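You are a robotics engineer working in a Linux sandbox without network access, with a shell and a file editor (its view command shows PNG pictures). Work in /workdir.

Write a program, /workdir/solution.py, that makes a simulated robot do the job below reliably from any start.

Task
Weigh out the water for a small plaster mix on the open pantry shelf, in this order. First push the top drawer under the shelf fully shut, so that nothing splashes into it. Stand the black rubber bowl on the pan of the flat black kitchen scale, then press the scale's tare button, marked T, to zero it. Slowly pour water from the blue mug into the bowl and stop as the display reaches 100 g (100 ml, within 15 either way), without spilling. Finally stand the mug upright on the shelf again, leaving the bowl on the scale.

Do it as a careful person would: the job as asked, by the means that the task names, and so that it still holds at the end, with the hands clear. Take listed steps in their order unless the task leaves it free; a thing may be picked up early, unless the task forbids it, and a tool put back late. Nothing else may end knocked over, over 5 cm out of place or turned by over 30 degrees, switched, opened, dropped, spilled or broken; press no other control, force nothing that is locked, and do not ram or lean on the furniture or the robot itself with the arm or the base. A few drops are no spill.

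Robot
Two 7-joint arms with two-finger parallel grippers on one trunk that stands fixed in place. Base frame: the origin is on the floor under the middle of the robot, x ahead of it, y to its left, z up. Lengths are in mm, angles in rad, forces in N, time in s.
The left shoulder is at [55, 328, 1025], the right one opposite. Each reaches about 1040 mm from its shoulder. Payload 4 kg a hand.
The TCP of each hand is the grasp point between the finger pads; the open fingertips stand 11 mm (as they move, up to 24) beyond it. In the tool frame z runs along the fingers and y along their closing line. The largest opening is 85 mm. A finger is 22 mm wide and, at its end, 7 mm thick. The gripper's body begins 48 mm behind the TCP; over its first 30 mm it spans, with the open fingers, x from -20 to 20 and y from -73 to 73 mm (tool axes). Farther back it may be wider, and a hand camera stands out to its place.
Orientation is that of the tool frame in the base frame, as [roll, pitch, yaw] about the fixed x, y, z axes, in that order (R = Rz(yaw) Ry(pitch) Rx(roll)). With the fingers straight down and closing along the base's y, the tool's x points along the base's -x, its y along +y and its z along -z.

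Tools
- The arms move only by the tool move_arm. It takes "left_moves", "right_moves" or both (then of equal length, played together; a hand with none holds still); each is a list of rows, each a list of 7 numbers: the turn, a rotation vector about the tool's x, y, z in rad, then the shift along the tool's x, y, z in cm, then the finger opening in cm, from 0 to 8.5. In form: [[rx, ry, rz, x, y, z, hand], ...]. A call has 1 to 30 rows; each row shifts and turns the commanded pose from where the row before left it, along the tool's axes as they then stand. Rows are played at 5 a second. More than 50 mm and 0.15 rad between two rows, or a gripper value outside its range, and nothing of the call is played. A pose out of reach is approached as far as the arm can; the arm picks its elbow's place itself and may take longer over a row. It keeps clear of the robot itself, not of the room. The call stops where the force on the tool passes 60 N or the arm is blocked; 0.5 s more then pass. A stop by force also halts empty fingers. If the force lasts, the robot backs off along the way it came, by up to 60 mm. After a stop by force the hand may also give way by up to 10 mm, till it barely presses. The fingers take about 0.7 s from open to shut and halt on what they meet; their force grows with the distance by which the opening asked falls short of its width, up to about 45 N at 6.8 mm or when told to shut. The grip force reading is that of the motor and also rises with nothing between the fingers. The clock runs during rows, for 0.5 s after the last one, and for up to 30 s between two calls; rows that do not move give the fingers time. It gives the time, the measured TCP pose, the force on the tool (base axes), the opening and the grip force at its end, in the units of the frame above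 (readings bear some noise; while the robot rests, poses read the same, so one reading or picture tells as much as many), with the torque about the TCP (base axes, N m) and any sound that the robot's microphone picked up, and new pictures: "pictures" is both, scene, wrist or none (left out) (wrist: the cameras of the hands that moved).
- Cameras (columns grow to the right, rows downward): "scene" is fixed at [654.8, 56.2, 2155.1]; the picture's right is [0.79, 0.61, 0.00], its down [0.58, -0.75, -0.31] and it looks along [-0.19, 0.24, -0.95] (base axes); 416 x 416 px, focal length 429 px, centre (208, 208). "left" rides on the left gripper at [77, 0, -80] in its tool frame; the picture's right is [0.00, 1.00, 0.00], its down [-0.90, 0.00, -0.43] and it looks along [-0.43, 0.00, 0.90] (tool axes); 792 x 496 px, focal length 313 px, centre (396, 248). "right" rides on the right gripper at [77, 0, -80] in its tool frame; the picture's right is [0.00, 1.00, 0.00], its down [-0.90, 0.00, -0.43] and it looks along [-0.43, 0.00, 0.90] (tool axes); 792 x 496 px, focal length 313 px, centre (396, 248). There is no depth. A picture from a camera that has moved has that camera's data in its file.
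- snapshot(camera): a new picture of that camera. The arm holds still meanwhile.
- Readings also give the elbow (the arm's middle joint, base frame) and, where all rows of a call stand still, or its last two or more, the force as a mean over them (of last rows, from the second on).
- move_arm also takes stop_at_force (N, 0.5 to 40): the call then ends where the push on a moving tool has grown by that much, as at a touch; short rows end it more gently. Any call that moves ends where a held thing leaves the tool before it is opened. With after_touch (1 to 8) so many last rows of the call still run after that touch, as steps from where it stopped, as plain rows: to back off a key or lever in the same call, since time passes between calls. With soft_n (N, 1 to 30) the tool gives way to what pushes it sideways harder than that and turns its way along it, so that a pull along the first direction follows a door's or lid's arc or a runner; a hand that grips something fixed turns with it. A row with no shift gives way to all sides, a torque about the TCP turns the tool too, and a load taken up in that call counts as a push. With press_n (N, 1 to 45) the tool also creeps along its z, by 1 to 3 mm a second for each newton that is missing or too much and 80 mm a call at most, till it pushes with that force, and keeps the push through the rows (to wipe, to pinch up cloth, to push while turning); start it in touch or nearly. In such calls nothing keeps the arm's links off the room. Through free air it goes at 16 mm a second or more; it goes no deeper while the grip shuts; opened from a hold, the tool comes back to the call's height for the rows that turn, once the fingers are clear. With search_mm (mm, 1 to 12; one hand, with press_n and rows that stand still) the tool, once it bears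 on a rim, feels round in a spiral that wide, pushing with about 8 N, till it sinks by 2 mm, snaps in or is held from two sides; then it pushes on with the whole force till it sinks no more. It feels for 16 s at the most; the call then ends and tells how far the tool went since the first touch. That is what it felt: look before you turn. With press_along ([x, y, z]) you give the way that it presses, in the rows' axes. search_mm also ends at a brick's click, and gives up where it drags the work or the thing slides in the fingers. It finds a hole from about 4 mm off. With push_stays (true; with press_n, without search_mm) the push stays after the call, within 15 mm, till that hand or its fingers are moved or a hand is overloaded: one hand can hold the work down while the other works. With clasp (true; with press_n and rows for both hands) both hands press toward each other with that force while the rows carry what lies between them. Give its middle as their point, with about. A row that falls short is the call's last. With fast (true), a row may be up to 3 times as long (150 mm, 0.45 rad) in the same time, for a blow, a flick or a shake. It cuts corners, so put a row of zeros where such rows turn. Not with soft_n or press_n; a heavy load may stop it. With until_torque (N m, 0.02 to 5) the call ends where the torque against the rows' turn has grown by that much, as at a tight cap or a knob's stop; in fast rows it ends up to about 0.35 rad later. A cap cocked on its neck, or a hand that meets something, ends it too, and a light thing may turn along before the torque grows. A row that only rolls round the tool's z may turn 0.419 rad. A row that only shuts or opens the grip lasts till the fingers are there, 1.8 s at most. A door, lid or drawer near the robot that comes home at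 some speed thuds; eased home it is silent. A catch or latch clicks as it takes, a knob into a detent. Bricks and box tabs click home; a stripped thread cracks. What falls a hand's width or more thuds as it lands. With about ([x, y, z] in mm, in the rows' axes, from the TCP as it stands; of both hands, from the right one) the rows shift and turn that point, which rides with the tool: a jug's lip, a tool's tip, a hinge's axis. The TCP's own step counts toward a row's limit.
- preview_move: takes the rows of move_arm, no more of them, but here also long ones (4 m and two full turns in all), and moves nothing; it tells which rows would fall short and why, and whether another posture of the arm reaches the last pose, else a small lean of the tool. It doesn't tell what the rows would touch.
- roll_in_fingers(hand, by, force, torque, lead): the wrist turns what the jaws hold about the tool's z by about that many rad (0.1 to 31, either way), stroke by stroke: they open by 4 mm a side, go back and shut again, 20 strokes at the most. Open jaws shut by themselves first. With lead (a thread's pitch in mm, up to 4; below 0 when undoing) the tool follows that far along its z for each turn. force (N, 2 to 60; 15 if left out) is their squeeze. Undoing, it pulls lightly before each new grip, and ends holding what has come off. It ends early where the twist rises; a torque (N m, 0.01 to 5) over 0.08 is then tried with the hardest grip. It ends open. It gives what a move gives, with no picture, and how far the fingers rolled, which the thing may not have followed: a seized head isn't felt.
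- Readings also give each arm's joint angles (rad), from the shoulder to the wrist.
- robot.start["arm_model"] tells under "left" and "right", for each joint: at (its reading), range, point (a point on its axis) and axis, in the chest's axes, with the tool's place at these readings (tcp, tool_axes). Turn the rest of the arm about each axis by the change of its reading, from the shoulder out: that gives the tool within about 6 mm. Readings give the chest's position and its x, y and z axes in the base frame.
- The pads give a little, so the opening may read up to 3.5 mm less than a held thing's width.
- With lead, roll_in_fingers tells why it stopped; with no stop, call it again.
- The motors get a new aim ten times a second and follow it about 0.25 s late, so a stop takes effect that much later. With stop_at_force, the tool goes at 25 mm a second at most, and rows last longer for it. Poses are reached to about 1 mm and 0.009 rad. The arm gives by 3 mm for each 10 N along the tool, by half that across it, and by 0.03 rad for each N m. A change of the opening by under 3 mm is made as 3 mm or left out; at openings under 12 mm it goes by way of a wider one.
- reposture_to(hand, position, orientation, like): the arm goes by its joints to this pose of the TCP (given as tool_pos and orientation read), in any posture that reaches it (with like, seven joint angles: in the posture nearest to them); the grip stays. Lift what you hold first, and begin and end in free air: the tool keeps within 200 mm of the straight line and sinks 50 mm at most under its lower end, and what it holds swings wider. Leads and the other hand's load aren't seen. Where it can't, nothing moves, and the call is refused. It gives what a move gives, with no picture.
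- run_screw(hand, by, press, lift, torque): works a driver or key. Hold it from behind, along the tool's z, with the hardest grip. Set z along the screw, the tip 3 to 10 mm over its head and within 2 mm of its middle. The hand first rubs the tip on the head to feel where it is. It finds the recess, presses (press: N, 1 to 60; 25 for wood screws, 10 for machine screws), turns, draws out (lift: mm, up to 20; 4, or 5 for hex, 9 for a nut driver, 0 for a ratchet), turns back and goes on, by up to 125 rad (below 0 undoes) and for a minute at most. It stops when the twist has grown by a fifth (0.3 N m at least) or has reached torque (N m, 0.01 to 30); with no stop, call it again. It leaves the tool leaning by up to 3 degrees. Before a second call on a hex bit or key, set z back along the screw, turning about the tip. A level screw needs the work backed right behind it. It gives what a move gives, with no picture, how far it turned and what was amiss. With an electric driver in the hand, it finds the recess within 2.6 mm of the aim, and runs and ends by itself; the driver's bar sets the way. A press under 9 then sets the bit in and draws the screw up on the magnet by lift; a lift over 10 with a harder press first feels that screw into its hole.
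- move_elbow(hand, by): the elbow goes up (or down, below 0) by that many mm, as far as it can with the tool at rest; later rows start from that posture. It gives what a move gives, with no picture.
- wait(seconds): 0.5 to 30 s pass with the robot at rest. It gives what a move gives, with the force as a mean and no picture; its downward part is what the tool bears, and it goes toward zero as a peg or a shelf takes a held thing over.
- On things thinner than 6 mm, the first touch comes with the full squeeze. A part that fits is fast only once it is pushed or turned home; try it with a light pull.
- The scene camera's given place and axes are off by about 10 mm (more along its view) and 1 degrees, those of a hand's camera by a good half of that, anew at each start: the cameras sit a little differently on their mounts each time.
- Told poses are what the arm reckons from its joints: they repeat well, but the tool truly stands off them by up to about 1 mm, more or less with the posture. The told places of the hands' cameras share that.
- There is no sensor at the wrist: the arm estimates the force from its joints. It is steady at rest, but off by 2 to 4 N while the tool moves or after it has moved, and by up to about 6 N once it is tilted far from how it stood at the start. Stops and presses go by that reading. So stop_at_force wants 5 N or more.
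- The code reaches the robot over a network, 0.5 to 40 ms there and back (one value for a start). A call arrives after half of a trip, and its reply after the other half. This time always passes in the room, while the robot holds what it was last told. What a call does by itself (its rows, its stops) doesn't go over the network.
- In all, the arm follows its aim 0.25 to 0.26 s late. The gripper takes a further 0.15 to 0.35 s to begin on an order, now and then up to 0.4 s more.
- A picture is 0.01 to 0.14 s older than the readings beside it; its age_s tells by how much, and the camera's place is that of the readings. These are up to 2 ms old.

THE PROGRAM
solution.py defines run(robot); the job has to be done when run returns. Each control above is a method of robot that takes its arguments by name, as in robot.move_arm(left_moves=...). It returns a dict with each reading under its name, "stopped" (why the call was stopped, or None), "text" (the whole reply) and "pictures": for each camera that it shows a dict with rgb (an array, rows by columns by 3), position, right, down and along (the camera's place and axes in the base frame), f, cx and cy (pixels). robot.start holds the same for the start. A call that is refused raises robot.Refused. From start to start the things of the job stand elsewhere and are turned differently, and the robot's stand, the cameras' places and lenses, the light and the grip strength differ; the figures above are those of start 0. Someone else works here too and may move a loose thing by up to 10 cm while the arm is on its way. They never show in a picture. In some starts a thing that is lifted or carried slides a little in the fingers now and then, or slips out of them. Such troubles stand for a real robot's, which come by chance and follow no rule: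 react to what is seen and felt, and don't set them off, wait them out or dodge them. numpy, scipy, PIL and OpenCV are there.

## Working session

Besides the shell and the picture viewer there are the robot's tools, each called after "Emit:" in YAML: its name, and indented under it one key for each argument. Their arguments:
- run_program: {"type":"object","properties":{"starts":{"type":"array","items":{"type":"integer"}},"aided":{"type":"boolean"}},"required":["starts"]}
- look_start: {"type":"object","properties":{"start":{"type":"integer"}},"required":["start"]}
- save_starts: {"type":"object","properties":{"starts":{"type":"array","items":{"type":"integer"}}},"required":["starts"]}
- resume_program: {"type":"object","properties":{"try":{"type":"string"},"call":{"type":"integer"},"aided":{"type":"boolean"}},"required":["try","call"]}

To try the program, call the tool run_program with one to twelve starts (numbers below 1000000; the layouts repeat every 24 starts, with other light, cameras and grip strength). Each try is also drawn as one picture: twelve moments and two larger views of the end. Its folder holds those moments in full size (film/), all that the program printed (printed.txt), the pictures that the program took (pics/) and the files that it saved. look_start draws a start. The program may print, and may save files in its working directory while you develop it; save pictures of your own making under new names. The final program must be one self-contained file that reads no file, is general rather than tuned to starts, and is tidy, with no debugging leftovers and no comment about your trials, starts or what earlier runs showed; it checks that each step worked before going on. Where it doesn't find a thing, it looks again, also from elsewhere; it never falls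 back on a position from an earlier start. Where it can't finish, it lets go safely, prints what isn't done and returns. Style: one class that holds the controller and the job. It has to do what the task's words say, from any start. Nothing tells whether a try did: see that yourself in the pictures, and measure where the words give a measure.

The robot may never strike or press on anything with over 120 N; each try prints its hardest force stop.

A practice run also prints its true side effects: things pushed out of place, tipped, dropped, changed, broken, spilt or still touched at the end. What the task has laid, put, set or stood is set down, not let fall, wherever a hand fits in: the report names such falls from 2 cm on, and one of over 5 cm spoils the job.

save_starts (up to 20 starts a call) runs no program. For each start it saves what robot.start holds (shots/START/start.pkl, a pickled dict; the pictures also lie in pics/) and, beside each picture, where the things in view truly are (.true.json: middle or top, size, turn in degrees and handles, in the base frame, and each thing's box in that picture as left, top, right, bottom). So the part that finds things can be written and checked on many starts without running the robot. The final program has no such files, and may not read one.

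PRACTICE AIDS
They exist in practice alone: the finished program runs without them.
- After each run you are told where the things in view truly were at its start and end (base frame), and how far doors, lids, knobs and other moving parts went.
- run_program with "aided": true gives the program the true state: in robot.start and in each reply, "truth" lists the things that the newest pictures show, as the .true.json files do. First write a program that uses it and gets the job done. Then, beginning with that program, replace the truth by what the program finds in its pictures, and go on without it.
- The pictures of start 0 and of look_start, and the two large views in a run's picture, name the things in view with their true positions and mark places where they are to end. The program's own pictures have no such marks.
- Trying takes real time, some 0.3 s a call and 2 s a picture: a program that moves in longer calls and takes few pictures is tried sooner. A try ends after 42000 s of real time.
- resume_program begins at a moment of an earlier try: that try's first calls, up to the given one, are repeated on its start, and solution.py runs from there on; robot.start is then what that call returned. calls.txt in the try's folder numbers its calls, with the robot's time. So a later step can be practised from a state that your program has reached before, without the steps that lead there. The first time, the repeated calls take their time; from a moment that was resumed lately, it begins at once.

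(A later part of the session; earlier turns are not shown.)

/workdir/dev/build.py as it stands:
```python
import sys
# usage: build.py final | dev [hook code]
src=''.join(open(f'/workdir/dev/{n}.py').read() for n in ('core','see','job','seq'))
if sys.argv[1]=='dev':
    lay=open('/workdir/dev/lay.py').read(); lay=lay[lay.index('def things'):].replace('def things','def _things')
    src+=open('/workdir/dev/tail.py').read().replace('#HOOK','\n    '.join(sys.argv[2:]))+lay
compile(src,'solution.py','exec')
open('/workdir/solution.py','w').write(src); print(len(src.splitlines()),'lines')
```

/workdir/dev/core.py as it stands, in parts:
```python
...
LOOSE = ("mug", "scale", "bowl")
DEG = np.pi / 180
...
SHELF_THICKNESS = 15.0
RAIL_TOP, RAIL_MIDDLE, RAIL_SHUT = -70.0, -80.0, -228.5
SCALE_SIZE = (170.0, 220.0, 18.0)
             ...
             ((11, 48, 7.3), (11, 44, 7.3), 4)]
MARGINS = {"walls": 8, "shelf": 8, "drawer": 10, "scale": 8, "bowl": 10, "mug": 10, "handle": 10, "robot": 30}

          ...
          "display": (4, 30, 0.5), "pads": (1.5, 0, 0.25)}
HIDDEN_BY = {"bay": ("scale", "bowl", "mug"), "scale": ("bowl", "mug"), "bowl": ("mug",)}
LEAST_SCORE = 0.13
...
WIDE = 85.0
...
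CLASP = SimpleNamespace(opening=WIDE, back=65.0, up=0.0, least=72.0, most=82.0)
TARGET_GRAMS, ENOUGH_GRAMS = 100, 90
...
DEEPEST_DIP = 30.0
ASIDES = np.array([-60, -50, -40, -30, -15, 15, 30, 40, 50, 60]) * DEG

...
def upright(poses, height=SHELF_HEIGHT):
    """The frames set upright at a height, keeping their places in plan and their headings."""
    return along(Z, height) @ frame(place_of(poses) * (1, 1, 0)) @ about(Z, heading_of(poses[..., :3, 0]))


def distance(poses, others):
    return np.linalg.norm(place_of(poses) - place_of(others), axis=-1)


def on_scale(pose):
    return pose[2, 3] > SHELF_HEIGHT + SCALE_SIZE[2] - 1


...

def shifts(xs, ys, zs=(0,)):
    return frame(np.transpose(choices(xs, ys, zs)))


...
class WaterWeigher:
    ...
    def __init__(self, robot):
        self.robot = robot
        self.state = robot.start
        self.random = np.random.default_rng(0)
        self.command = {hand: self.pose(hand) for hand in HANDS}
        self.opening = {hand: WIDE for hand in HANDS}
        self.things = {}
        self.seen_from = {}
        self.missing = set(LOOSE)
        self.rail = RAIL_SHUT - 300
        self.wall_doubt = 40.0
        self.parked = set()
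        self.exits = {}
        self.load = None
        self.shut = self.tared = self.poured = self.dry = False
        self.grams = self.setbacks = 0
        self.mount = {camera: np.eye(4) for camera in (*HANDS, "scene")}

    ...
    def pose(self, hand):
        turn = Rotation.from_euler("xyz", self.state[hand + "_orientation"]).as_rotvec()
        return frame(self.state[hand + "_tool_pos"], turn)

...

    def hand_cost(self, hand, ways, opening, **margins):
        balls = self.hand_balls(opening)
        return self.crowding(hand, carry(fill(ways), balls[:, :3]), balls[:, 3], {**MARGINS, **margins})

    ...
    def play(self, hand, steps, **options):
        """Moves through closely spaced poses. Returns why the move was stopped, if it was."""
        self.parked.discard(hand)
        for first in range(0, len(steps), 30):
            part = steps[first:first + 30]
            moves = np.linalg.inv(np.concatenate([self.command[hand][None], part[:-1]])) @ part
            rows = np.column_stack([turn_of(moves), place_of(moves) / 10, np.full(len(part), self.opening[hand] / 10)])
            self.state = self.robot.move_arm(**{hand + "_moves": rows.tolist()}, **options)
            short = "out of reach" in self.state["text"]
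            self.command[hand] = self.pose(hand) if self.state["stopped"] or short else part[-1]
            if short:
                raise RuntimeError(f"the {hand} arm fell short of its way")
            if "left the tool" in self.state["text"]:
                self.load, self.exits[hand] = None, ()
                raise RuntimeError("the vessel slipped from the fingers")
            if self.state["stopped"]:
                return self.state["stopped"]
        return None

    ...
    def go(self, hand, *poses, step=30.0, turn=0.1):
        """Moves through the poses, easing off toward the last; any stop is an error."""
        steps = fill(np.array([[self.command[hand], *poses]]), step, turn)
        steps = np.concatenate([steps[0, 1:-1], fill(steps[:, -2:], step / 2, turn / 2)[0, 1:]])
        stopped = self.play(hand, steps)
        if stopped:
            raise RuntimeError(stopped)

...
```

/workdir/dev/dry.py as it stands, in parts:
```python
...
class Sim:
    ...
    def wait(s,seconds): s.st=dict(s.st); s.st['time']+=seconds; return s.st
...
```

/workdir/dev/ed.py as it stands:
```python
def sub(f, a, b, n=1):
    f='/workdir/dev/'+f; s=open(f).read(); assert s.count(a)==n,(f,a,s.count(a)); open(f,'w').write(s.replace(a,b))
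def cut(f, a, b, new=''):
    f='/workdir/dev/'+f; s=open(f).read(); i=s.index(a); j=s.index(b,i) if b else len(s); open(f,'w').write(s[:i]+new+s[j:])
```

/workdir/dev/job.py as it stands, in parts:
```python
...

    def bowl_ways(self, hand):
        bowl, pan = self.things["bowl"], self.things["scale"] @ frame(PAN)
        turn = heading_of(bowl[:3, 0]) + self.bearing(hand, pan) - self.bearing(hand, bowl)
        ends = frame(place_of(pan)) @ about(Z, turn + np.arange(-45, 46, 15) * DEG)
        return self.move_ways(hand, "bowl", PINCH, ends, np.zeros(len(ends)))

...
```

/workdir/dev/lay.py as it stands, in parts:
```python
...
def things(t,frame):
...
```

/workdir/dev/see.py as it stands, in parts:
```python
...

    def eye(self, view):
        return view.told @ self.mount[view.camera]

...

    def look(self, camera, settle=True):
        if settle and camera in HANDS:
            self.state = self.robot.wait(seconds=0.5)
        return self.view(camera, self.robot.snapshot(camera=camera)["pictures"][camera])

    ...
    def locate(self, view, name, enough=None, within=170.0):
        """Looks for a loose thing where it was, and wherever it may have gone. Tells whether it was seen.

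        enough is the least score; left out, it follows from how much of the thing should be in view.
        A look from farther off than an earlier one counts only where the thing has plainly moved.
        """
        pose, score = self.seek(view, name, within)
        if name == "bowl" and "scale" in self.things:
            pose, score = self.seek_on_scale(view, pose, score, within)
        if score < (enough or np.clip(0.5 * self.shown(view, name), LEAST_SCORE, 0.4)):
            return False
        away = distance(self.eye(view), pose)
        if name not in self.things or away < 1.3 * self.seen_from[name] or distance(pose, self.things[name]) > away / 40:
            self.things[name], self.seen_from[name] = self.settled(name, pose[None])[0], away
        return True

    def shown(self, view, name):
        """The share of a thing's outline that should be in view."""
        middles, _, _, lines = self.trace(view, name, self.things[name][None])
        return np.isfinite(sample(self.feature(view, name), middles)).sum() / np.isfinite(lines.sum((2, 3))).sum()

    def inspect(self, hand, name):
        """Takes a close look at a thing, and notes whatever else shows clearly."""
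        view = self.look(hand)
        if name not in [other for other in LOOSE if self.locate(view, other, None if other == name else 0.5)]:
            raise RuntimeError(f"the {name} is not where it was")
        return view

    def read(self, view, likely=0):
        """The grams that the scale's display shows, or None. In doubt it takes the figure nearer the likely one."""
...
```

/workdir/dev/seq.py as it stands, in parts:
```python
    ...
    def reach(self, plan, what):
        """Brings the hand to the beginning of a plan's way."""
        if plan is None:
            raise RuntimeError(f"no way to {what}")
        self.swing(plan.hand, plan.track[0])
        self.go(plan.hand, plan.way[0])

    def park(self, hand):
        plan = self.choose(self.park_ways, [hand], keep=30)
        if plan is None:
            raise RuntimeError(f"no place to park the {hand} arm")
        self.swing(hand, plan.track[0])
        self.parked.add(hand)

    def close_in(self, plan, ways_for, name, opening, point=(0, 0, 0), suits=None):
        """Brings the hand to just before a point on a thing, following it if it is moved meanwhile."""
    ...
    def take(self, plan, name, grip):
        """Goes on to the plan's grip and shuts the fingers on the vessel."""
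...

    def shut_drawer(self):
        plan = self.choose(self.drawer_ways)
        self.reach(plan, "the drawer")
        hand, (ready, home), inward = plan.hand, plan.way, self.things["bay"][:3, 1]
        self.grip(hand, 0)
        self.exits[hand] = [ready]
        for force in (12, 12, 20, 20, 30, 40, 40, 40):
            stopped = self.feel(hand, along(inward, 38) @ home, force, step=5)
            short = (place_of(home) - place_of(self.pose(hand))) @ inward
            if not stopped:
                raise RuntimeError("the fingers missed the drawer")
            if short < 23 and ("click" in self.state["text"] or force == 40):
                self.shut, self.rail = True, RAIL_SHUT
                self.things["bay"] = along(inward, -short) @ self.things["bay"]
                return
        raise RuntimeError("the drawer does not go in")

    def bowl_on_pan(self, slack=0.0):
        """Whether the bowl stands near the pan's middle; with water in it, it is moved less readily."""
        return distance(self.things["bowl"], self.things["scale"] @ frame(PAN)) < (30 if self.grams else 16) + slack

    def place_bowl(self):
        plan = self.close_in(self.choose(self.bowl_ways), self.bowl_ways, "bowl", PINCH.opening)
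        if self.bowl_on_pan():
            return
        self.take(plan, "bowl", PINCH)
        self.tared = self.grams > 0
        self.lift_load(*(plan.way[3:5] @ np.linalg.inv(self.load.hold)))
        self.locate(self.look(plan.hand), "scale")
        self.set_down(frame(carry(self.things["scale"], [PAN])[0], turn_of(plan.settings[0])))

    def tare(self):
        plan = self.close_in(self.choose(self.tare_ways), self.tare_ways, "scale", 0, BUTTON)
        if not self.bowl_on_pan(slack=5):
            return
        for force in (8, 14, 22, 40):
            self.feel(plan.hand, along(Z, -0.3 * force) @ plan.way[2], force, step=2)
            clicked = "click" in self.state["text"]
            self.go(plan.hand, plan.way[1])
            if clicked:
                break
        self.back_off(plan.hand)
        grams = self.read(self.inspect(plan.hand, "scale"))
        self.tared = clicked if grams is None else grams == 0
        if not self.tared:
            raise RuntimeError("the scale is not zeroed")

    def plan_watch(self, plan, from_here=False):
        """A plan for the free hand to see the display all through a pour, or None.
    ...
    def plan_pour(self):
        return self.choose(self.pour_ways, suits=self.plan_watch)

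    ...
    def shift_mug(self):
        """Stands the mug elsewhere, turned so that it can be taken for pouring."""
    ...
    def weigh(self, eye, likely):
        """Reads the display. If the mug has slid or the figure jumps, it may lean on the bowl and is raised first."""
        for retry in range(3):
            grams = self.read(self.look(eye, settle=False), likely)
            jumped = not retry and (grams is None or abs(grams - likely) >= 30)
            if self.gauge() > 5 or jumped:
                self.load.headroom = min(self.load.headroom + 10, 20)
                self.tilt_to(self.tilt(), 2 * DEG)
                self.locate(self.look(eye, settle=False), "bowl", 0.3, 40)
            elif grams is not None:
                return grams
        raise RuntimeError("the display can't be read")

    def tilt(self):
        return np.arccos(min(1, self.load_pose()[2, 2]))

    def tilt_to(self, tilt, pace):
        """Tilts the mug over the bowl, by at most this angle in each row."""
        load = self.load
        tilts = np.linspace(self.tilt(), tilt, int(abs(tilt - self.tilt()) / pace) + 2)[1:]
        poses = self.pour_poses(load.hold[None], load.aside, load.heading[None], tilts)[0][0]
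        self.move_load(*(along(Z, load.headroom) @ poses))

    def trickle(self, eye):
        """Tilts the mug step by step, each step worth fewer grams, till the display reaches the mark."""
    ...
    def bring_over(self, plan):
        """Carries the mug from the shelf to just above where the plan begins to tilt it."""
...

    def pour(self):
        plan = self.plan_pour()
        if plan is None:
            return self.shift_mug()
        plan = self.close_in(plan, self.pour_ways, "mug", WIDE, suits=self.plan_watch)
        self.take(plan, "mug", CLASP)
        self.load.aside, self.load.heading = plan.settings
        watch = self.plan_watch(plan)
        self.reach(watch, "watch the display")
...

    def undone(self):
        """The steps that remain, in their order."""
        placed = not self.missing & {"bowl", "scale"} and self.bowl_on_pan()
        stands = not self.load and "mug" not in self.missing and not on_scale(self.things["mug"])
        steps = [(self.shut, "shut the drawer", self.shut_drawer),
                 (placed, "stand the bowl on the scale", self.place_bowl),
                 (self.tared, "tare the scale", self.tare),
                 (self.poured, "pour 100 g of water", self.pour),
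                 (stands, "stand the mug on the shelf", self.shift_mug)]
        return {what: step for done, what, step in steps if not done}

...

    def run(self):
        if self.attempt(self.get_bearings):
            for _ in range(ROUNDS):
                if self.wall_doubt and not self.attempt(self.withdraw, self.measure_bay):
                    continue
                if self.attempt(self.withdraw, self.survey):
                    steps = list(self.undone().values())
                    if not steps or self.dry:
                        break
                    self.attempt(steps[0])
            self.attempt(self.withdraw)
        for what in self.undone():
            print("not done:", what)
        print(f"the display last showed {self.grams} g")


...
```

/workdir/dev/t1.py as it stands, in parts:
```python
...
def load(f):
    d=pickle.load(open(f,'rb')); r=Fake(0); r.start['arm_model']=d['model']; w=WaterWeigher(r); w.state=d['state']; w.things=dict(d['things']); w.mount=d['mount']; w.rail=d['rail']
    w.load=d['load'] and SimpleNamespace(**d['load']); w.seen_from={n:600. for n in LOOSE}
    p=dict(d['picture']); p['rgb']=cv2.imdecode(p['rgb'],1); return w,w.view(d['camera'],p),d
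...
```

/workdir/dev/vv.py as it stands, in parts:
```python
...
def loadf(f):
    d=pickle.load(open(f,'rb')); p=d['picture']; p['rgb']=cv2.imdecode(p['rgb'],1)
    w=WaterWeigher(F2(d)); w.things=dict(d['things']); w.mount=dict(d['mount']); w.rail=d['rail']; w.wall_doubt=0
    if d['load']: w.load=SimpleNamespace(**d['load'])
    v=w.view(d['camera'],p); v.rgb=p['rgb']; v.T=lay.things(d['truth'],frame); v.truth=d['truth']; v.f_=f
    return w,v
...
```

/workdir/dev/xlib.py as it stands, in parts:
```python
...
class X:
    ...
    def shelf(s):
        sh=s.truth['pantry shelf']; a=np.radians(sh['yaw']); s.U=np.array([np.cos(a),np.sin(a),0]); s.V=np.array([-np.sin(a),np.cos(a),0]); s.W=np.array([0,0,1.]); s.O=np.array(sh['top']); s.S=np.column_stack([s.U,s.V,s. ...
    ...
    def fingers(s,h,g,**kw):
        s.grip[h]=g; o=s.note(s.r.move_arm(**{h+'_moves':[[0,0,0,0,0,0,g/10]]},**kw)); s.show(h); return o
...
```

```bash
cd /workdir; cat > /tmp/e4.py <<'EOF'
exec(open('/workdir/dev/ed.py').read())
sub('core.py','''        self.parked.discard(hand)
        for first in range(0, len(steps), 30):''','''        self.parked.discard(hand)
        self.clicked = False
        for first in range(0, len(steps), 30):''')
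sub('core.py','''            short = "out of reach" in self.state["text"]
''','''            self.clicked |= "click" in self.state["text"]
            short = "out of reach" in self.state["text"]
''')
sub('core.py','self.shut = self.tared = self.poured = self.dry = False','self.shut = self.tared = self.poured = self.dry = self.clicked = False')
sub('seq.py','("click" in self.state["text"] or force == 40)','(self.clicked or force == 40)')
sub('seq.py','''clicked = "click" in self.state["text"]''','clicked = self.clicked')
sub('see.py','''        if name not in [other for other in LOOSE if self.locate(view, other, None if other == name else 0.5)]:
''','''        standing = [other for other in LOOSE if not self.load or other != self.load.name]
        if name not in [other for other in standing if self.locate(view, other, None if other == name else 0.5)]:
''')
sub('seq.py','"bowl", 0.3, 40)','"bowl", 0.5)')
cut('seq.py','    def pour(self):','    def undone(','''    def check_scale(self, eye):
        """Sees that the bowl is on the pan and that the display shows no more than what was poured."""
        grams = self.read(self.inspect(eye, "scale"), self.grams)
        if grams is None or not self.bowl_on_pan(slack=5):
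            raise RuntimeError("the scale is not ready for pouring")
        if grams and not self.grams:
            self.tared = False
            raise RuntimeError("the scale is not zeroed")
        self.grams = grams

    def pour(self):
        """Pours with one hand while the other's camera watches the display. Ends holding the mug."""
        plan = self.plan_pour()
        if plan is None:
            return self.shift_mug()
        plan = self.close_in(plan, self.pour_ways, "mug", WIDE, suits=self.plan_watch)
        self.take(plan, "mug", CLASP)
        self.load.aside, self.load.heading = plan.settings
        watch = self.plan_watch(plan)
        self.reach(watch, "watch the display")
        eye = watch.hand
        self.go(eye, watch.way[1])
        self.exits[eye] = watch.way[:1]
        self.check_scale(eye)
        if self.grams < ENOUGH_GRAMS:
            self.bring_over(plan)
            closer = self.plan_watch(plan, from_here=True) if watch.settings[0] > 300 else None
            if closer:
                self.exits[eye] = watch.way[::-1]
                self.go(eye, closer.way[1], step=20)
            self.check_scale(eye)
            self.tilt_to(12 * DEG, 2 * DEG)
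        while self.grams < ENOUGH_GRAMS:
            self.trickle(eye)
            self.tilt_to(self.tilt() - 14 * DEG, 2 * DEG)
            self.state = self.robot.wait(seconds=2)
            self.grams = self.weigh(eye, self.grams)
        self.poured = True

''')
EOF
python3 /tmp/e4.py; awk 'length>120{print FILENAME":"FNR": "length}' dev/core.py dev/see.py dev/job.py dev/seq.py; python3 dev/build.py final; timeout 500 python3 dev/dry.py 9 10 4
```

```text
dev/see.py:270: 121
1437 lines
===== 9
the display last showed 100 g
draw:r1.3 bowl:r1.9 bowl:r1.4 tare:r1.0 tare:r0.9 pour:r9.8 pour:r9.6 watc:l5.4@350 carr:r7.3 watc2:l3.5@190 | setbacks 0 calls 136 t 262 wall 61 robot 59 cpu 7 
===== 10
the display last showed 100 g
draw:r1.3 bowl:l2.8 bowl:l2.5 tare:l1.3 tare:l1.0 pour:NONE mug_:l7.2 mug_:l7.3 pour:l12.1 pour:l11.4 watc:r4.1@280 carr:l6.9 | setbacks 0 calls 160 t 302 wall 22 robot 72 cpu 8 
===== 4
the display last showed 101 g
draw:r1.0 bowl:r2.0 bowl:r1.7 tare:r1.0 tare:r0.9 pour:r12.9 pour:r12.7 watc:l9.8@430 carr:r5.4 watc2:l4.7@230 | setbacks 0 calls 135 t 260 wall 45 robot 53 cpu 7 
```

```bash
cd /workdir; python3 - <<'EOF'
exec(open('/workdir/dev/ed.py').read())
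sub('see.py','''        if name not in self.things or away < 1.3 * self.seen_from[name] or distance(pose, self.things[name]) > away / 40:
''','''        if away < 1.3 * self.seen_from[name] or distance(pose, self.things[name]) > away / 40:
''')
sub('core.py','self.seen_from = {}','self.seen_from = dict.fromkeys(LOOSE, np.inf)')
EOF
cat > dev/t9.py <<'EOF'
import sys; A=sys.argv[1:]; sys.argv=sys.argv[:1]
exec(open('/workdir/dev/vv.py').read())
for run in sorted(glob.glob('/workdir/runs/02[34]_*')):
    for f in sorted(glob.glob(run+'/view*.pkl')):
        d=pickle.load(open(f,'rb'))
        if d['load'] and d['load']['name']=='mug' and d['camera']!=d['load']['hand'] and len(d['load']['trail'])>2:
            w,v=loadf(f); S=[]; o=w.seek_on_scale; o2=w.seek
            w.seek_on_scale=lambda *a:(lambda r:(S.append(round(float(r[1]),2)),r)[1])(o(*a))
            w.seek=lambda *a:(lambda r:(S.append(round(float(r[1]),2)),r)[1])(o2(*a))
            e0=[round(float(distance(w.things[n],v.T[n])),1) for n in ('scale','bowl')]; sh=[round(float(w.shown(v,n)),2) for n in ('scale','bowl')]
            r=[w.locate(v,'scale'),w.locate(v,'bowl',.5)]
            print(run[-11:],f[-7:-4],round(np.degrees(w.tilt())) if 0 else '',r,sh,S,e0,[round(float(distance(w.things[n],v.T[n])),1) for n in ('scale','bowl')],w.read(v)); break
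EOF
python3 dev/t9.py
```

```text
023_start25 028  [True, True] [0.75, 0.85] [0.75, 0.6, 0.76] [3.2, 1.8] [4.4, 2.5] 0
023_start28 025  [True, True] [0.81, 0.86] [0.74, 0.59, 0.75] [1.7, 2.6] [1.7, 2.0] 0
023_start29 025  [True, True] [0.75, 0.71] [0.73, 0.43, 0.64] [2.3, 2.5] [1.7, 1.4] 0
023_start30 027  [True, True] [0.78, 0.71] [0.78, 0.42, 0.59] [2.3, 4.6] [2.4, 2.4] 0
023_start33 025  [True, True] [0.81, 0.8] [0.78, 0.56, 0.72] [0.5, 1.5] [3.9, 0.8] 0
023_start34 028  [True, True] [0.79, 0.63] [0.75, 0.55, 0.56] [2.5, 2.7] [2.6, 1.5] 0
023_start36 028  [True, True] [0.81, 0.87] [0.8, 0.59, 0.8] [8.3, 8.2] [8.1, 8.1] 0
023_start39 025  [True, True] [0.81, 0.81] [0.71, 0.62, 0.71] [3.5, 0.7] [3.2, 1.3] 0
023_start40 025  [True, True] [0.81, 0.77] [0.78, 0.49, 0.65] [2.8, 3.5] [2.6, 3.7] 0
023_start41 025  [True, True] [0.76, 0.82] [0.73, 0.52, 0.78] [4.9, 4.9] [5.1, 4.5] 0
023_start44 031  [True, True] [0.74, 0.74] [0.71, 0.39, 0.67] [3.2, 1.6] [3.2, 2.3] 0
023_start46 026  [True, True] [0.76, 0.81] [0.78, 0.48, 0.77] [6.4, 1.2] [6.7, 1.4] 0
024_start48 025  [True, True] [0.74, 0.85] [0.71, 0.7, 0.78] [3.9, 4.6] [1.8, 3.2] 0
024_start50 025  [True, True] [0.75, 0.77] [0.75, 0.44, 0.67] [1.0, 2.7] [5.7, 2.0] 0
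024_start51 025  [True, True] [0.76, 0.81] [0.75, 0.53, 0.73] [1.0, 2.7] [3.3, 2.6] 0
024_start55 025  [True, True] [0.74, 0.82] [0.73, 0.59, 0.79] [2.4, 2.6] [2.5, 2.3] 0
024_start56 033  [True, False] [0.76, 0.22] [0.75, 0.54, 0.47] [2.2, 2.6] [2.5, 2.6] 0
024_start59 029  [True, True] [0.68, 0.76] [0.69, 0.6, 0.67] [2.7, 2.5] [1.4, 2.1] 0
024_start61 025  [True, False] [0.78, 0.61] [0.76, 0.64, 0.46] [2.0, 3.2] [2.6, 3.2] 0
024_start62 025  [True, True] [0.74, 0.81] [0.73, 0.53, 0.68] [1.0, 3.2] [1.8, 3.2] 0
024_start66 025  [True, False] [0.78, 0.52] [0.78, 0.66, 0.49] [1.4, 3.2] [3.4, 3.2] 0
024_start67 027  [True, False] [0.75, 0.31] [0.75, 0.52, 0.43] [2.5, 2.1] [2.7, 2.1] 0
024_start69 025  [True, False] [0.76, 0.55] [0.76, 0.52, 0.45] [0.4, 4.4] [2.1, 4.4] 0
024_start71 025  [True, False] [0.78, 0.53] [0.75, 0.33, 0.44] [1.1, 1.7] [1.1, 1.7] 0
```

```bash
cd /workdir; python3 dev/vv.py 3 0.55 -bowl 024_start56:33 024_start61:25 024_start66:25 024_start67:27 024_start69:25 024_start71:25
```

```text
(no output)
```

View /workdir/dev/m.png

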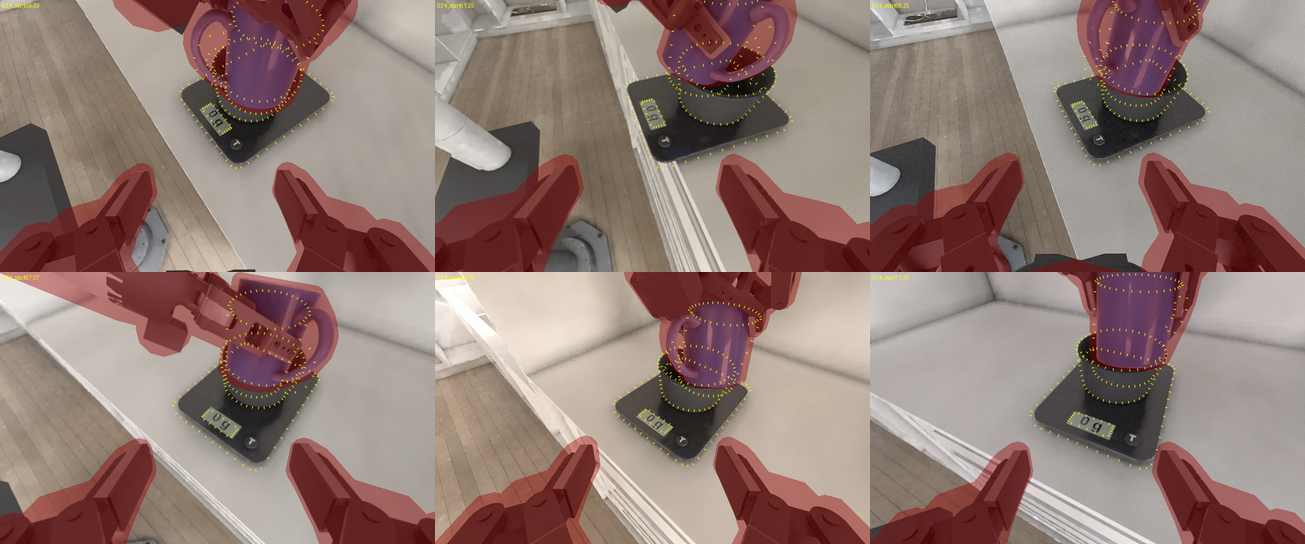

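```bash
cd /workdir; python3 dev/build.py final; python3 - <<'EOF'
import ast,re
src=open('/workdir/solution.py').read(); t=ast.parse(src)
names=[n.id for a in t.body if isinstance(a,ast.Assign) for x in a.targets for n in ast.walk(x) if isinstance(n,ast.Name)]
print('unused',[n for n in names if len(re.findall(r'\b'+n+r'\b',src))<2])
fs=[f for f in ast.walk(t) if isinstance(f,ast.FunctionDef)]
print('unused f',[f.name for f in fs if len(re.findall(r'\b'+f.name+r'\b',src))<2])
print('nodoc',[(f.name,f.end_lineno-f.lineno) for f in fs if not ast.get_docstring(f)])
for f in fs:
    st={n.id for n in ast.walk(f) if isinstance(n,ast.Name) and isinstance(n.ctx,ast.Store)}|{a.arg for a in f.args.args}
    ld={n.id for n in ast.walk(f) if isinstance(n,ast.Name) and isinstance(n.ctx,ast.Load)}
    if st-ld-{'_','self'}: print(f.name,st-ld)
print([l for l in src.split('\n') if '#' in l and 'kind' not in l and '"#' not in l])
EOF
```

```text
1437 lines
unused []
unused f ['__init__']
nodoc [('along', 1), ('about', 1), ('place_of', 1), ('heading_of', 1), ('turn_of', 1), ('distance', 1), ('on_scale', 1), ('spoke', 1), ('ring', 1), ('shifts', 1), ('both_ways', 1), ('run', 1), ('__init__', 16), ('pose', 2), ('joints', 1), ('limits', 1), ('hand_cost', 2), ('other', 1), ('eye', 1), ('look', 3), ('bowl_ways', 4), ('park', 5), ('load_pose', 1), ('shut_drawer', 15), ('place_bowl', 8), ('tare', 14), ('plan_pour', 1), ('tilt', 1), ('run', 13), ('misses', 2), ('errors', 2)]
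["# The middle line of each vessel's wall: radius at the foot, radius at the rim, height, half thickness.", "# Edges of one open finger's pad in the tool frame, the darker side on their left.", "# For finding each thing: the first search's reach, the thing's radius and its edges' full contrast.", "# The middle lines of the display's bold letters, in hundredths of the font's size.", "# The two grips: the fingers' opening, how far back and up they start, and the least and most width of a good hold.", "# How far the mug's lip stands past the bowl's middle, by degrees of tilt; slow water curls back under it.", '    # ---- The arms as the planner knows them ----', '    # ---- Clearance ----', '    # ---- Planning ----', '    # ---- Moving ----', '    # ---- Seeing ----', '    # ---- Ways for the steps of the job ----', '    # ---- Handling things ----', '    # ---- Finding the things ----', '    # ---- The steps of the job ----']
```

```bash
cd /workdir; cat > /tmp/e5.py <<'EOF'
exec(open('/workdir/dev/ed.py').read())
def doc(f,sig,text,ind=8):
    sub(f,sig+'\n',sig+'\n'+' '*ind+'"""'+text+'"""\n')
doc('core.py','    def hand_cost(self, hand, ways, opening, **margins):',"The cost of the hand's ways; margins may be changed by name, or left out with None.")
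doc('core.py','def on_scale(pose):',"Whether a thing stands as high as the scale's top.",4)
doc('core.py','def shifts(xs, ys, zs=(0,)):',"A grid of frames.",4)
doc('see.py','    def eye(self, view):',"The camera's corrected pose.")
doc('see.py','    def look(self, camera, settle=True):',"A new view; a hand that has just moved is let come to rest first.")
doc('job.py','    def bowl_ways(self, hand):',"Ways that stand the bowl in the middle of the pan.")
doc('seq.py','    def park(self, hand):',"Takes an arm out of the other's way and out of the fixed camera's sight of the shelf.")
doc('seq.py','    def shut_drawer(self):',"Pushes the drawer till it clicks home or takes a firm push there. Its stop also places the bay.")
doc('seq.py','    def place_bowl(self):',"Takes the bowl by its rim and stands it on the pan.")
doc('seq.py','    def tare(self):',"Presses the button no harder than it takes to click, and reads the display.")
doc('seq.py','    def tilt(self):',"How far the held mug leans from upright.")
doc('seq.py','    def run(self):',"Round by round: clears the hands, looks at the shelf and does the first step that remains.")
sub('core.py','''# The middle lines of the display's''','''# The middle lines of the display's''')
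sub('core.py','''HIDDEN_BY = ''','''# What may stand between a camera and each thing.
HIDDEN_BY = ''')
sub('core.py','''MARGINS = {''','''# The room that a plan leaves round each kind of obstacle.
MARGINS = {''')
sub('core.py','''RAIL_TOP, RAIL_MIDDLE, RAIL_SHUT =''','''# The top rail of the drawer's front in the bay's frame: two heights, and its depth when shut.
RAIL_TOP, RAIL_MIDDLE, RAIL_SHUT =''')
sub('core.py','''ASIDES = ''','''# How far round the mug's rim the pouring lip may lie from the line of the fingers.
ASIDES = ''')
EOF
python3 /tmp/e5.py; awk 'length>120{print FILENAME":"FNR": "length}' dev/core.py dev/see.py dev/job.py dev/seq.py; timeout 200 python3 dev/dry.py 1; python3 dev/build.py dev
```

```text
===== 1
the display last showed 102 g
draw:r0.6 bowl:l4.9 bowl:l4.6 tare:r1.5 tare:r1.0 pour:l12.0 pour:l11.5 watc:r3.8@230 carr:l4.9 | setbacks 0 calls 127 t 245 wall 83 robot 65 cpu 6 
1551 lines
```

Emit:
run_program:
  starts: [73,76,77,78,81,82,84,87,88,89,92,94]

```text
start 73: the program ran to its end; ended at 360 s after 240 calls; force stops 0; side effects: none; picture: runs/025_start73/film.png
truly, at the start (base frame, mm): top pantry drawer middle [868.0, 65.0, 805.0], slid to 100.0 (shut 0.0, open 430.0); rubber bowl middle [750.0, -289.0, 1064.0], turned 15.0 degrees; kitchen scale pan top [878.0, -13.0, 1052.0], turned -90.0 degrees; mug middle [763.0, 302.0, 1081.0], turned 2.0 degrees; pantry shelf top [946.0, 79.0, 1034.0], turned -90.0 degrees
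truly, at the end (base frame, mm): top pantry drawer middle [968.0, 65.0, 805.0], slid to -0.0 (shut 0.0, open 430.0); rubber bowl middle [880.0, -16.0, 1082.0], turned 38.0 degrees; kitchen scale pan top [878.0, -13.0, 1052.0], turned -90.0 degrees; kitchen scale tare button middle [774.0, -68.0, 1053.0], slid to -0.0 (shut 0.0, open 2.0); mug middle [766.0, 301.0, 1081.0], turned 3.0 degrees; pantry shelf top [946.0, 79.0, 1034.0], turned -90.0 degrees
truly, parts that move: top pantry drawer slides from 0 (shut) to 430 (open) mm: 100 at the start, -0 to 100 on the way, -0 at the end; kitchen scale tare button slides from 0 (shut) to 2 (open) mm: -0 at the start, -0 to 1.2 on the way, -0 at the end
the display last showed 99 g

start 76: the program ran to its end; ended at 497 s after 325 calls; force stops 0; side effects: none; picture: runs/025_start76/film.png
truly, at the start (base frame, mm): top pantry drawer middle [718.0, 65.0, 805.0], slid to 100.0 (shut 0.0, open 430.0); rubber bowl middle [775.0, -295.0, 1064.0], turned -156.0 degrees; kitchen scale pan top [728.0, -115.0, 1052.0], turned -90.0 degrees; mug middle [683.0, 153.0, 1081.0], turned -168.0 degrees; pantry shelf top [796.0, 79.0, 1034.0], turned -90.0 degrees; kitchen scale middle [710.0, -115.0, 1043.0], turned -90.0 degrees
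truly, at the end (base frame, mm): top pantry drawer middle [818.0, 65.0, 805.0], slid to -0.0 (shut 0.0, open 430.0); rubber bowl middle [724.0, -117.0, 1082.0], turned -153.0 degrees; kitchen scale pan top [728.0, -115.0, 1052.0], turned -90.0 degrees; kitchen scale tare button middle [624.0, -170.0, 1053.0], slid to -0.0 (shut 0.0, open 2.0); mug middle [687.0, 151.0, 1081.0], turned -171.0 degrees; pantry shelf top [796.0, 79.0, 1034.0], turned -90.0 degrees
truly, parts that move: top pantry drawer slides from 0 (shut) to 430 (open) mm: 100 at the start, -0 to 100 on the way, -0 at the end; kitchen scale tare button slides from 0 (shut) to 2 (open) mm: -0 at the start, -0 to 0.9 on the way, -0 at the end
setback: it found no way there; nothing moved
setback: the display can't be read
setback: the scale is not ready for pouring
the display last showed 100 g

start 77: the program ran to its end; ended at 680 s after 433 calls; force stops 1, the hardest at 70 N; side effects: none; picture: runs/025_start77/film.png
truly, at the start (base frame, mm): top pantry drawer middle [718.0, 15.0, 805.0], slid to 100.0 (shut 0.0, open 430.0); rubber bowl middle [784.0, -47.0, 1064.0], turned -169.0 degrees; kitchen scale pan top [728.0, 149.0, 1052.0], turned -90.0 degrees; mug middle [791.0, 441.0, 1081.0], turned -50.0 degrees; pantry shelf top [796.0, 29.0, 1034.0], turned -90.0 degrees; kitchen scale middle [710.0, 149.0, 1043.0], turned -90.0 degrees
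truly, at the end (base frame, mm): top pantry drawer middle [818.0, 15.0, 805.0], slid to -0.0 (shut 0.0, open 430.0); rubber bowl middle [726.0, 149.0, 1082.0], turned 178.0 degrees; kitchen scale pan top [728.0, 149.0, 1052.0], turned -90.0 degrees; mug middle [760.0, 392.0, 1081.0], turned -90.0 degrees; pantry shelf top [796.0, 29.0, 1034.0], turned -90.0 degrees
truly, parts that move: top pantry drawer slides from 0 (shut) to 430 (open) mm: 100 at the start, -0 to 100 on the way, -0 at the end; kitchen scale tare button slides from 0 (shut) to 2 (open) mm: -0 at the start, -0 to 2 on the way, -0 at the end
setback: the scale is not ready for pouring
setback: the scale is not ready for pouring
setback: stopped (right hand): the force on the tool passed its limit at 70 N (the readings are from after the stop); the commanded pose is now the measured one
setback: the scale is not ready for pouring
the display last showed 98 g

start 78: the program ran to its end; ended at 295 s after 202 calls; force stops 0; side effects: none; picture: runs/025_start78/film.png
truly, at the start (base frame, mm): top pantry drawer middle [718.0, 15.0, 805.0], slid to 100.0 (shut 0.0, open 430.0); rubber bowl middle [721.0, -205.0, 1064.0], turned -171.0 degrees; kitchen scale pan top [858.0, 30.0, 1052.0], turned -90.0 degrees; kitchen scale tare button middle [754.0, -25.0, 1053.0], slid to -0.0 (shut 0.0, open 2.0); mug middle [955.0, 212.0, 1081.0], turned -79.0 degrees; pantry shelf top [796.0, 29.0, 1034.0], turned -90.0 degrees
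truly, at the end (base frame, mm): top pantry drawer middle [818.0, 15.0, 805.0], slid to -0.0 (shut 0.0, open 430.0); rubber bowl middle [858.0, 32.0, 1082.0], turned -153.0 degrees; kitchen scale pan top [858.0, 30.0, 1052.0], turned -90.0 degrees; kitchen scale tare button middle [754.0, -25.0, 1053.0], slid to -0.0 (shut 0.0, open 2.0); mug middle [959.0, 213.0, 1081.0], turned -76.0 degrees; pantry shelf top [796.0, 29.0, 1034.0], turned -90.0 degrees
truly, parts that move: top pantry drawer slides from 0 (shut) to 430 (open) mm: 100 at the start, -0 to 100 on the way, -0 at the end; kitchen scale tare button slides from 0 (shut) to 2 (open) mm: -0 at the start, -0 to 2 on the way, -0 at the end
the display last showed 97 g

start 81: the program ran to its end; ended at 364 s after 245 calls; force stops 0; side effects: none; picture: runs/025_start81/film.png
truly, at the start (base frame, mm): top pantry drawer middle [718.0, 15.0, 805.0], slid to 100.0 (shut 0.0, open 430.0); rubber bowl middle [621.0, -349.0, 1064.0], turned -7.0 degrees; kitchen scale pan top [728.0, -164.0, 1052.0], turned -90.0 degrees; mug middle [743.0, 13.0, 1081.0], turned -167.0 degrees; kitchen scale middle [710.0, -164.0, 1043.0], turned -90.0 degrees
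truly, at the end (base frame, mm): top pantry drawer middle [818.0, 15.0, 805.0], slid to -0.0 (shut 0.0, open 430.0); rubber bowl middle [723.0, -163.0, 1082.0], turned 38.0 degrees; kitchen scale pan top [728.0, -164.0, 1052.0], turned -90.0 degrees; kitchen scale tare button middle [624.0, -219.0, 1053.0], slid to -0.0 (shut 0.0, open 2.0); mug middle [745.0, 13.0, 1081.0], turned -166.0 degrees; pantry shelf top [796.0, 29.0, 1034.0], turned -90.0 degrees
truly, parts that move: top pantry drawer slides from 0 (shut) to 430 (open) mm: 100 at the start, 0 to 100 on the way, -0 at the end; kitchen scale tare button slides from 0 (shut) to 2 (open) mm: -0 at the start, -0 to 2 on the way, -0 at the end
the display last showed 98 g

start 82: the program ran to its end; ended at 362 s after 239 calls; force stops 0; side effects: none; picture: runs/025_start82/film.png
truly, at the start (base frame, mm): top pantry drawer middle [718.0, 15.0, 805.0], slid to 100.0 (shut 0.0, open 430.0); rubber bowl middle [614.0, -283.0, 1064.0], turned -75.0 degrees; kitchen scale pan top [829.0, 30.0, 1052.0], turned -90.0 degrees; mug middle [799.0, 426.0, 1081.0], turned -153.0 degrees; pantry shelf top [796.0, 29.0, 1034.0], turned -90.0 degrees
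truly, at the end (base frame, mm): top pantry drawer middle [818.0, 15.0, 805.0], slid to -0.0 (shut 0.0, open 430.0); rubber bowl middle [829.0, 24.0, 1082.0], turned -52.0 degrees; kitchen scale pan top [829.0, 30.0, 1052.0], turned -90.0 degrees; kitchen scale tare button middle [725.0, -25.0, 1053.0], slid to -0.0 (shut 0.0, open 2.0); mug middle [660.0, 274.0, 1081.0], turned -104.0 degrees; pantry shelf top [796.0, 29.0, 1034.0], turned -90.0 degrees
truly, parts that move: top pantry drawer slides from 0 (shut) to 430 (open) mm: 100 at the start, -0 to 100 on the way, -0 at the end; kitchen scale tare button slides from 0 (shut) to 2 (open) mm: -0 at the start, -0 to 2 on the way, -0 at the end
setback: it found no way there; nothing moved
the display last showed 97 g

start 84: the program ran to its end; ended at 343 s after 216 calls; force stops 0; side effects: none; picture: runs/025_start84/film.png
truly, at the start (base frame, mm): top pantry drawer middle [768.0, -35.0, 805.0], slid to 100.0 (shut 0.0, open 430.0); rubber bowl middle [779.0, -268.0, 1064.0], turned -80.0 degrees; kitchen scale pan top [778.0, 142.0, 1052.0], turned -90.0 degrees; mug middle [911.0, 423.0, 1081.0], turned 112.0 degrees; pantry shelf top [846.0, -21.0, 1034.0], turned -90.0 degrees; kitchen scale middle [760.0, 142.0, 1043.0], turned -90.0 degrees
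truly, at the end (base frame, mm): top pantry drawer middle [868.0, -35.0, 805.0], slid to -0.0 (shut 0.0, open 430.0); rubber bowl middle [780.0, 144.0, 1082.0], turned -65.0 degrees; kitchen scale pan top [778.0, 142.0, 1052.0], turned -90.0 degrees; mug middle [833.0, 401.0, 1081.0], turned -170.0 degrees; pantry shelf top [846.0, -21.0, 1034.0], turned -90.0 degrees
truly, parts that move: top pantry drawer slides from 0 (shut) to 430 (open) mm: 100 at the start, -0 to 100 on the way, -0 at the end; kitchen scale tare button slides from 0 (shut) to 2 (open) mm: -0 at the start, -0 to 2 on the way, -0 at the end
the display last showed 96 g

start 87: the program ran to its end; ended at 293 s after 200 calls; force stops 0; side effects: none; picture: runs/025_start87/film.png
truly, at the start (base frame, mm): top pantry drawer middle [554.0, -532.0, 805.0], slid to 100.0 (shut 0.0, open 430.0); rubber bowl middle [571.0, -844.0, 1064.0], turned -69.0 degrees; kitchen scale pan top [701.0, -658.0, 1052.0], turned -135.0 degrees; mug middle [817.0, -499.0, 1081.0], turned 122.0 degrees; pantry shelf top [619.0, -577.0, 1034.0], turned -135.0 degrees; hinge plate middle [522.0, -539.0, 769.0], turned 101.0 degrees; kitchen scale middle [688.0, -646.0, 1043.0], turned -135.0 degrees
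truly, at the end (base frame, mm): rubber bowl middle [702.0, -657.0, 1082.0], turned -31.0 degrees; kitchen scale pan top [701.0, -658.0, 1052.0], turned -135.0 degrees; kitchen scale tare button middle [588.0, -624.0, 1053.0], slid to -0.0 (shut 0.0, open 2.0); mug middle [817.0, -499.0, 1081.0], turned 121.0 degrees; pantry shelf top [619.0, -577.0, 1034.0], turned -135.0 degrees; kitchen scale middle [688.0, -646.0, 1043.0], turned -135.0 degrees
truly, parts that move: top pantry drawer slides from 0 (shut) to 430 (open) mm: 100 at the start, -0 to 100 on the way, -0 at the end; kitchen scale tare button slides from 0 (shut) to 2 (open) mm: -0 at the start, -0 to 1.5 on the way, -0 at the end
the display last showed 98 g

start 88: the program ran to its end; ended at 300 s after 205 calls; force stops 0; side effects: none; picture: runs/025_start88/film.png
truly, at the start (base frame, mm): top pantry drawer middle [718.0, 15.0, 805.0], slid to 100.0 (shut 0.0, open 430.0); rubber bowl middle [753.0, -366.0, 1064.0], turned 78.0 degrees; kitchen scale pan top [728.0, -156.0, 1052.0], turned -90.0 degrees; kitchen scale tare button middle [624.0, -211.0, 1053.0], slid to -0.0 (shut 0.0, open 2.0); mug middle [780.0, 91.0, 1081.0], turned 123.0 degrees; pantry shelf top [796.0, 29.0, 1034.0], turned -90.0 degrees; kitchen scale middle [710.0, -156.0, 1043.0], turned -90.0 degrees
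truly, at the end (base frame, mm): top pantry drawer middle [818.0, 15.0, 805.0], slid to -0.0 (shut 0.0, open 430.0); rubber bowl middle [730.0, -157.0, 1082.0], turned 109.0 degrees; kitchen scale pan top [728.0, -156.0, 1052.0], turned -90.0 degrees; kitchen scale tare button middle [624.0, -211.0, 1053.0], slid to -0.0 (shut 0.0, open 2.0); mug middle [778.0, 90.0, 1081.0], turned 128.0 degrees; pantry shelf top [796.0, 29.0, 1034.0], turned -90.0 degrees
truly, parts that move: top pantry drawer slides from 0 (shut) to 430 (open) mm: 100 at the start, -0 to 100 on the way, -0 at the end; kitchen scale tare button slides from 0 (shut) to 2 (open) mm: -0 at the start, -0 to 1.5 on the way, -0 at the end
setback: it found no way there; nothing moved
the display last showed 98 g

start 89: the program ran to its end; ended at 361 s after 246 calls; force stops 0; side effects: none; picture: runs/025_start89/film.png
truly, at the start (base frame, mm): top pantry drawer middle [718.0, -35.0, 805.0], slid to 100.0 (shut 0.0, open 430.0); rubber bowl middle [602.0, -405.0, 1064.0], turned 157.0 degrees; kitchen scale pan top [681.0, -20.0, 1052.0], turned -90.0 degrees; mug middle [656.0, 401.0, 1081.0], turned 93.0 degrees; pantry shelf top [796.0, -21.0, 1034.0], turned -90.0 degrees; kitchen scale middle [663.0, -20.0, 1043.0], turned -90.0 degrees
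truly, at the end (base frame, mm): top pantry drawer middle [818.0, -35.0, 805.0], slid to -0.0 (shut 0.0, open 430.0); rubber bowl middle [678.0, -21.0, 1082.0], turned -153.0 degrees; kitchen scale pan top [681.0, -20.0, 1052.0], turned -90.0 degrees; mug middle [654.0, 401.0, 1081.0], turned 100.0 degrees; pantry shelf top [796.0, -21.0, 1034.0], turned -90.0 degrees
truly, parts that move: top pantry drawer slides from 0 (shut) to 430 (open) mm: 100 at the start, 0 to 100 on the way, -0 at the end; kitchen scale tare button slides from 0 (shut) to 2 (open) mm: -0 at the start, -0 to 2 on the way, -0 at the end
the display last showed 99 g

start 92: the program ran to its end; ended at 301 s after 201 calls; force stops 0; side effects: none; picture: runs/025_start92/film.png
truly, at the start (base frame, mm): top pantry drawer middle [768.0, 65.0, 805.0], slid to 100.0 (shut 0.0, open 430.0); rubber bowl middle [815.0, -261.0, 1064.0], turned 27.0 degrees; kitchen scale pan top [778.0, 137.0, 1052.0], turned -90.0 degrees; mug middle [880.0, 466.0, 1081.0], turned 152.0 degrees; pantry shelf top [846.0, 79.0, 1034.0], turned -90.0 degrees; kitchen scale middle [760.0, 137.0, 1043.0], turned -90.0 degrees
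truly, at the end (base frame, mm): rubber bowl middle [778.0, 136.0, 1082.0], turned 68.0 degrees; kitchen scale pan top [778.0, 137.0, 1052.0], turned -90.0 degrees; mug middle [880.0, 466.0, 1081.0], turned 152.0 degrees; pantry shelf top [846.0, 79.0, 1034.0], turned -90.0 degrees
truly, parts that move: top pantry drawer slides from 0 (shut) to 430 (open) mm: 100 at the start, -0 to 100 on the way, -0 at the end; kitchen scale tare button slides from 0 (shut) to 2 (open) mm: -0 at the start, -0 to 2 on the way, -0 at the end
the display last showed 96 g

start 94: the program ran to its end; ended at 327 s after 208 calls; force stops 0; side effects: none; picture: runs/025_start94/film.png
truly, at the start (base frame, mm): top pantry drawer middle [718.0, -85.0, 805.0], slid to 100.0 (shut 0.0, open 430.0); rubber bowl middle [694.0, -277.0, 1064.0], turned 177.0 degrees; kitchen scale pan top [635.0, -70.0, 1052.0], turned -90.0 degrees; mug middle [621.0, 285.0, 1081.0], turned 53.0 degrees; pantry shelf top [796.0, -71.0, 1034.0], turned -90.0 degrees; kitchen scale middle [617.0, -70.0, 1043.0], turned -90.0 degrees
truly, at the end (base frame, mm): top pantry drawer middle [818.0, -85.0, 805.0], slid to -0.0 (shut 0.0, open 430.0); rubber bowl middle [633.0, -68.0, 1082.0], turned -178.0 degrees; kitchen scale pan top [635.0, -70.0, 1052.0], turned -90.0 degrees; mug middle [625.0, 285.0, 1081.0], turned 50.0 degrees; pantry shelf top [796.0, -71.0, 1034.0], turned -90.0 degrees
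truly, parts that move: top pantry drawer slides from 0 (shut) to 430 (open) mm: 100 at the start, -0 to 100 on the way, -0 at the end; kitchen scale tare button slides from 0 (shut) to 2 (open) mm: -0 at the start, -0 to 1.5 on the way, -0 at the end
the display last showed 99 g
```

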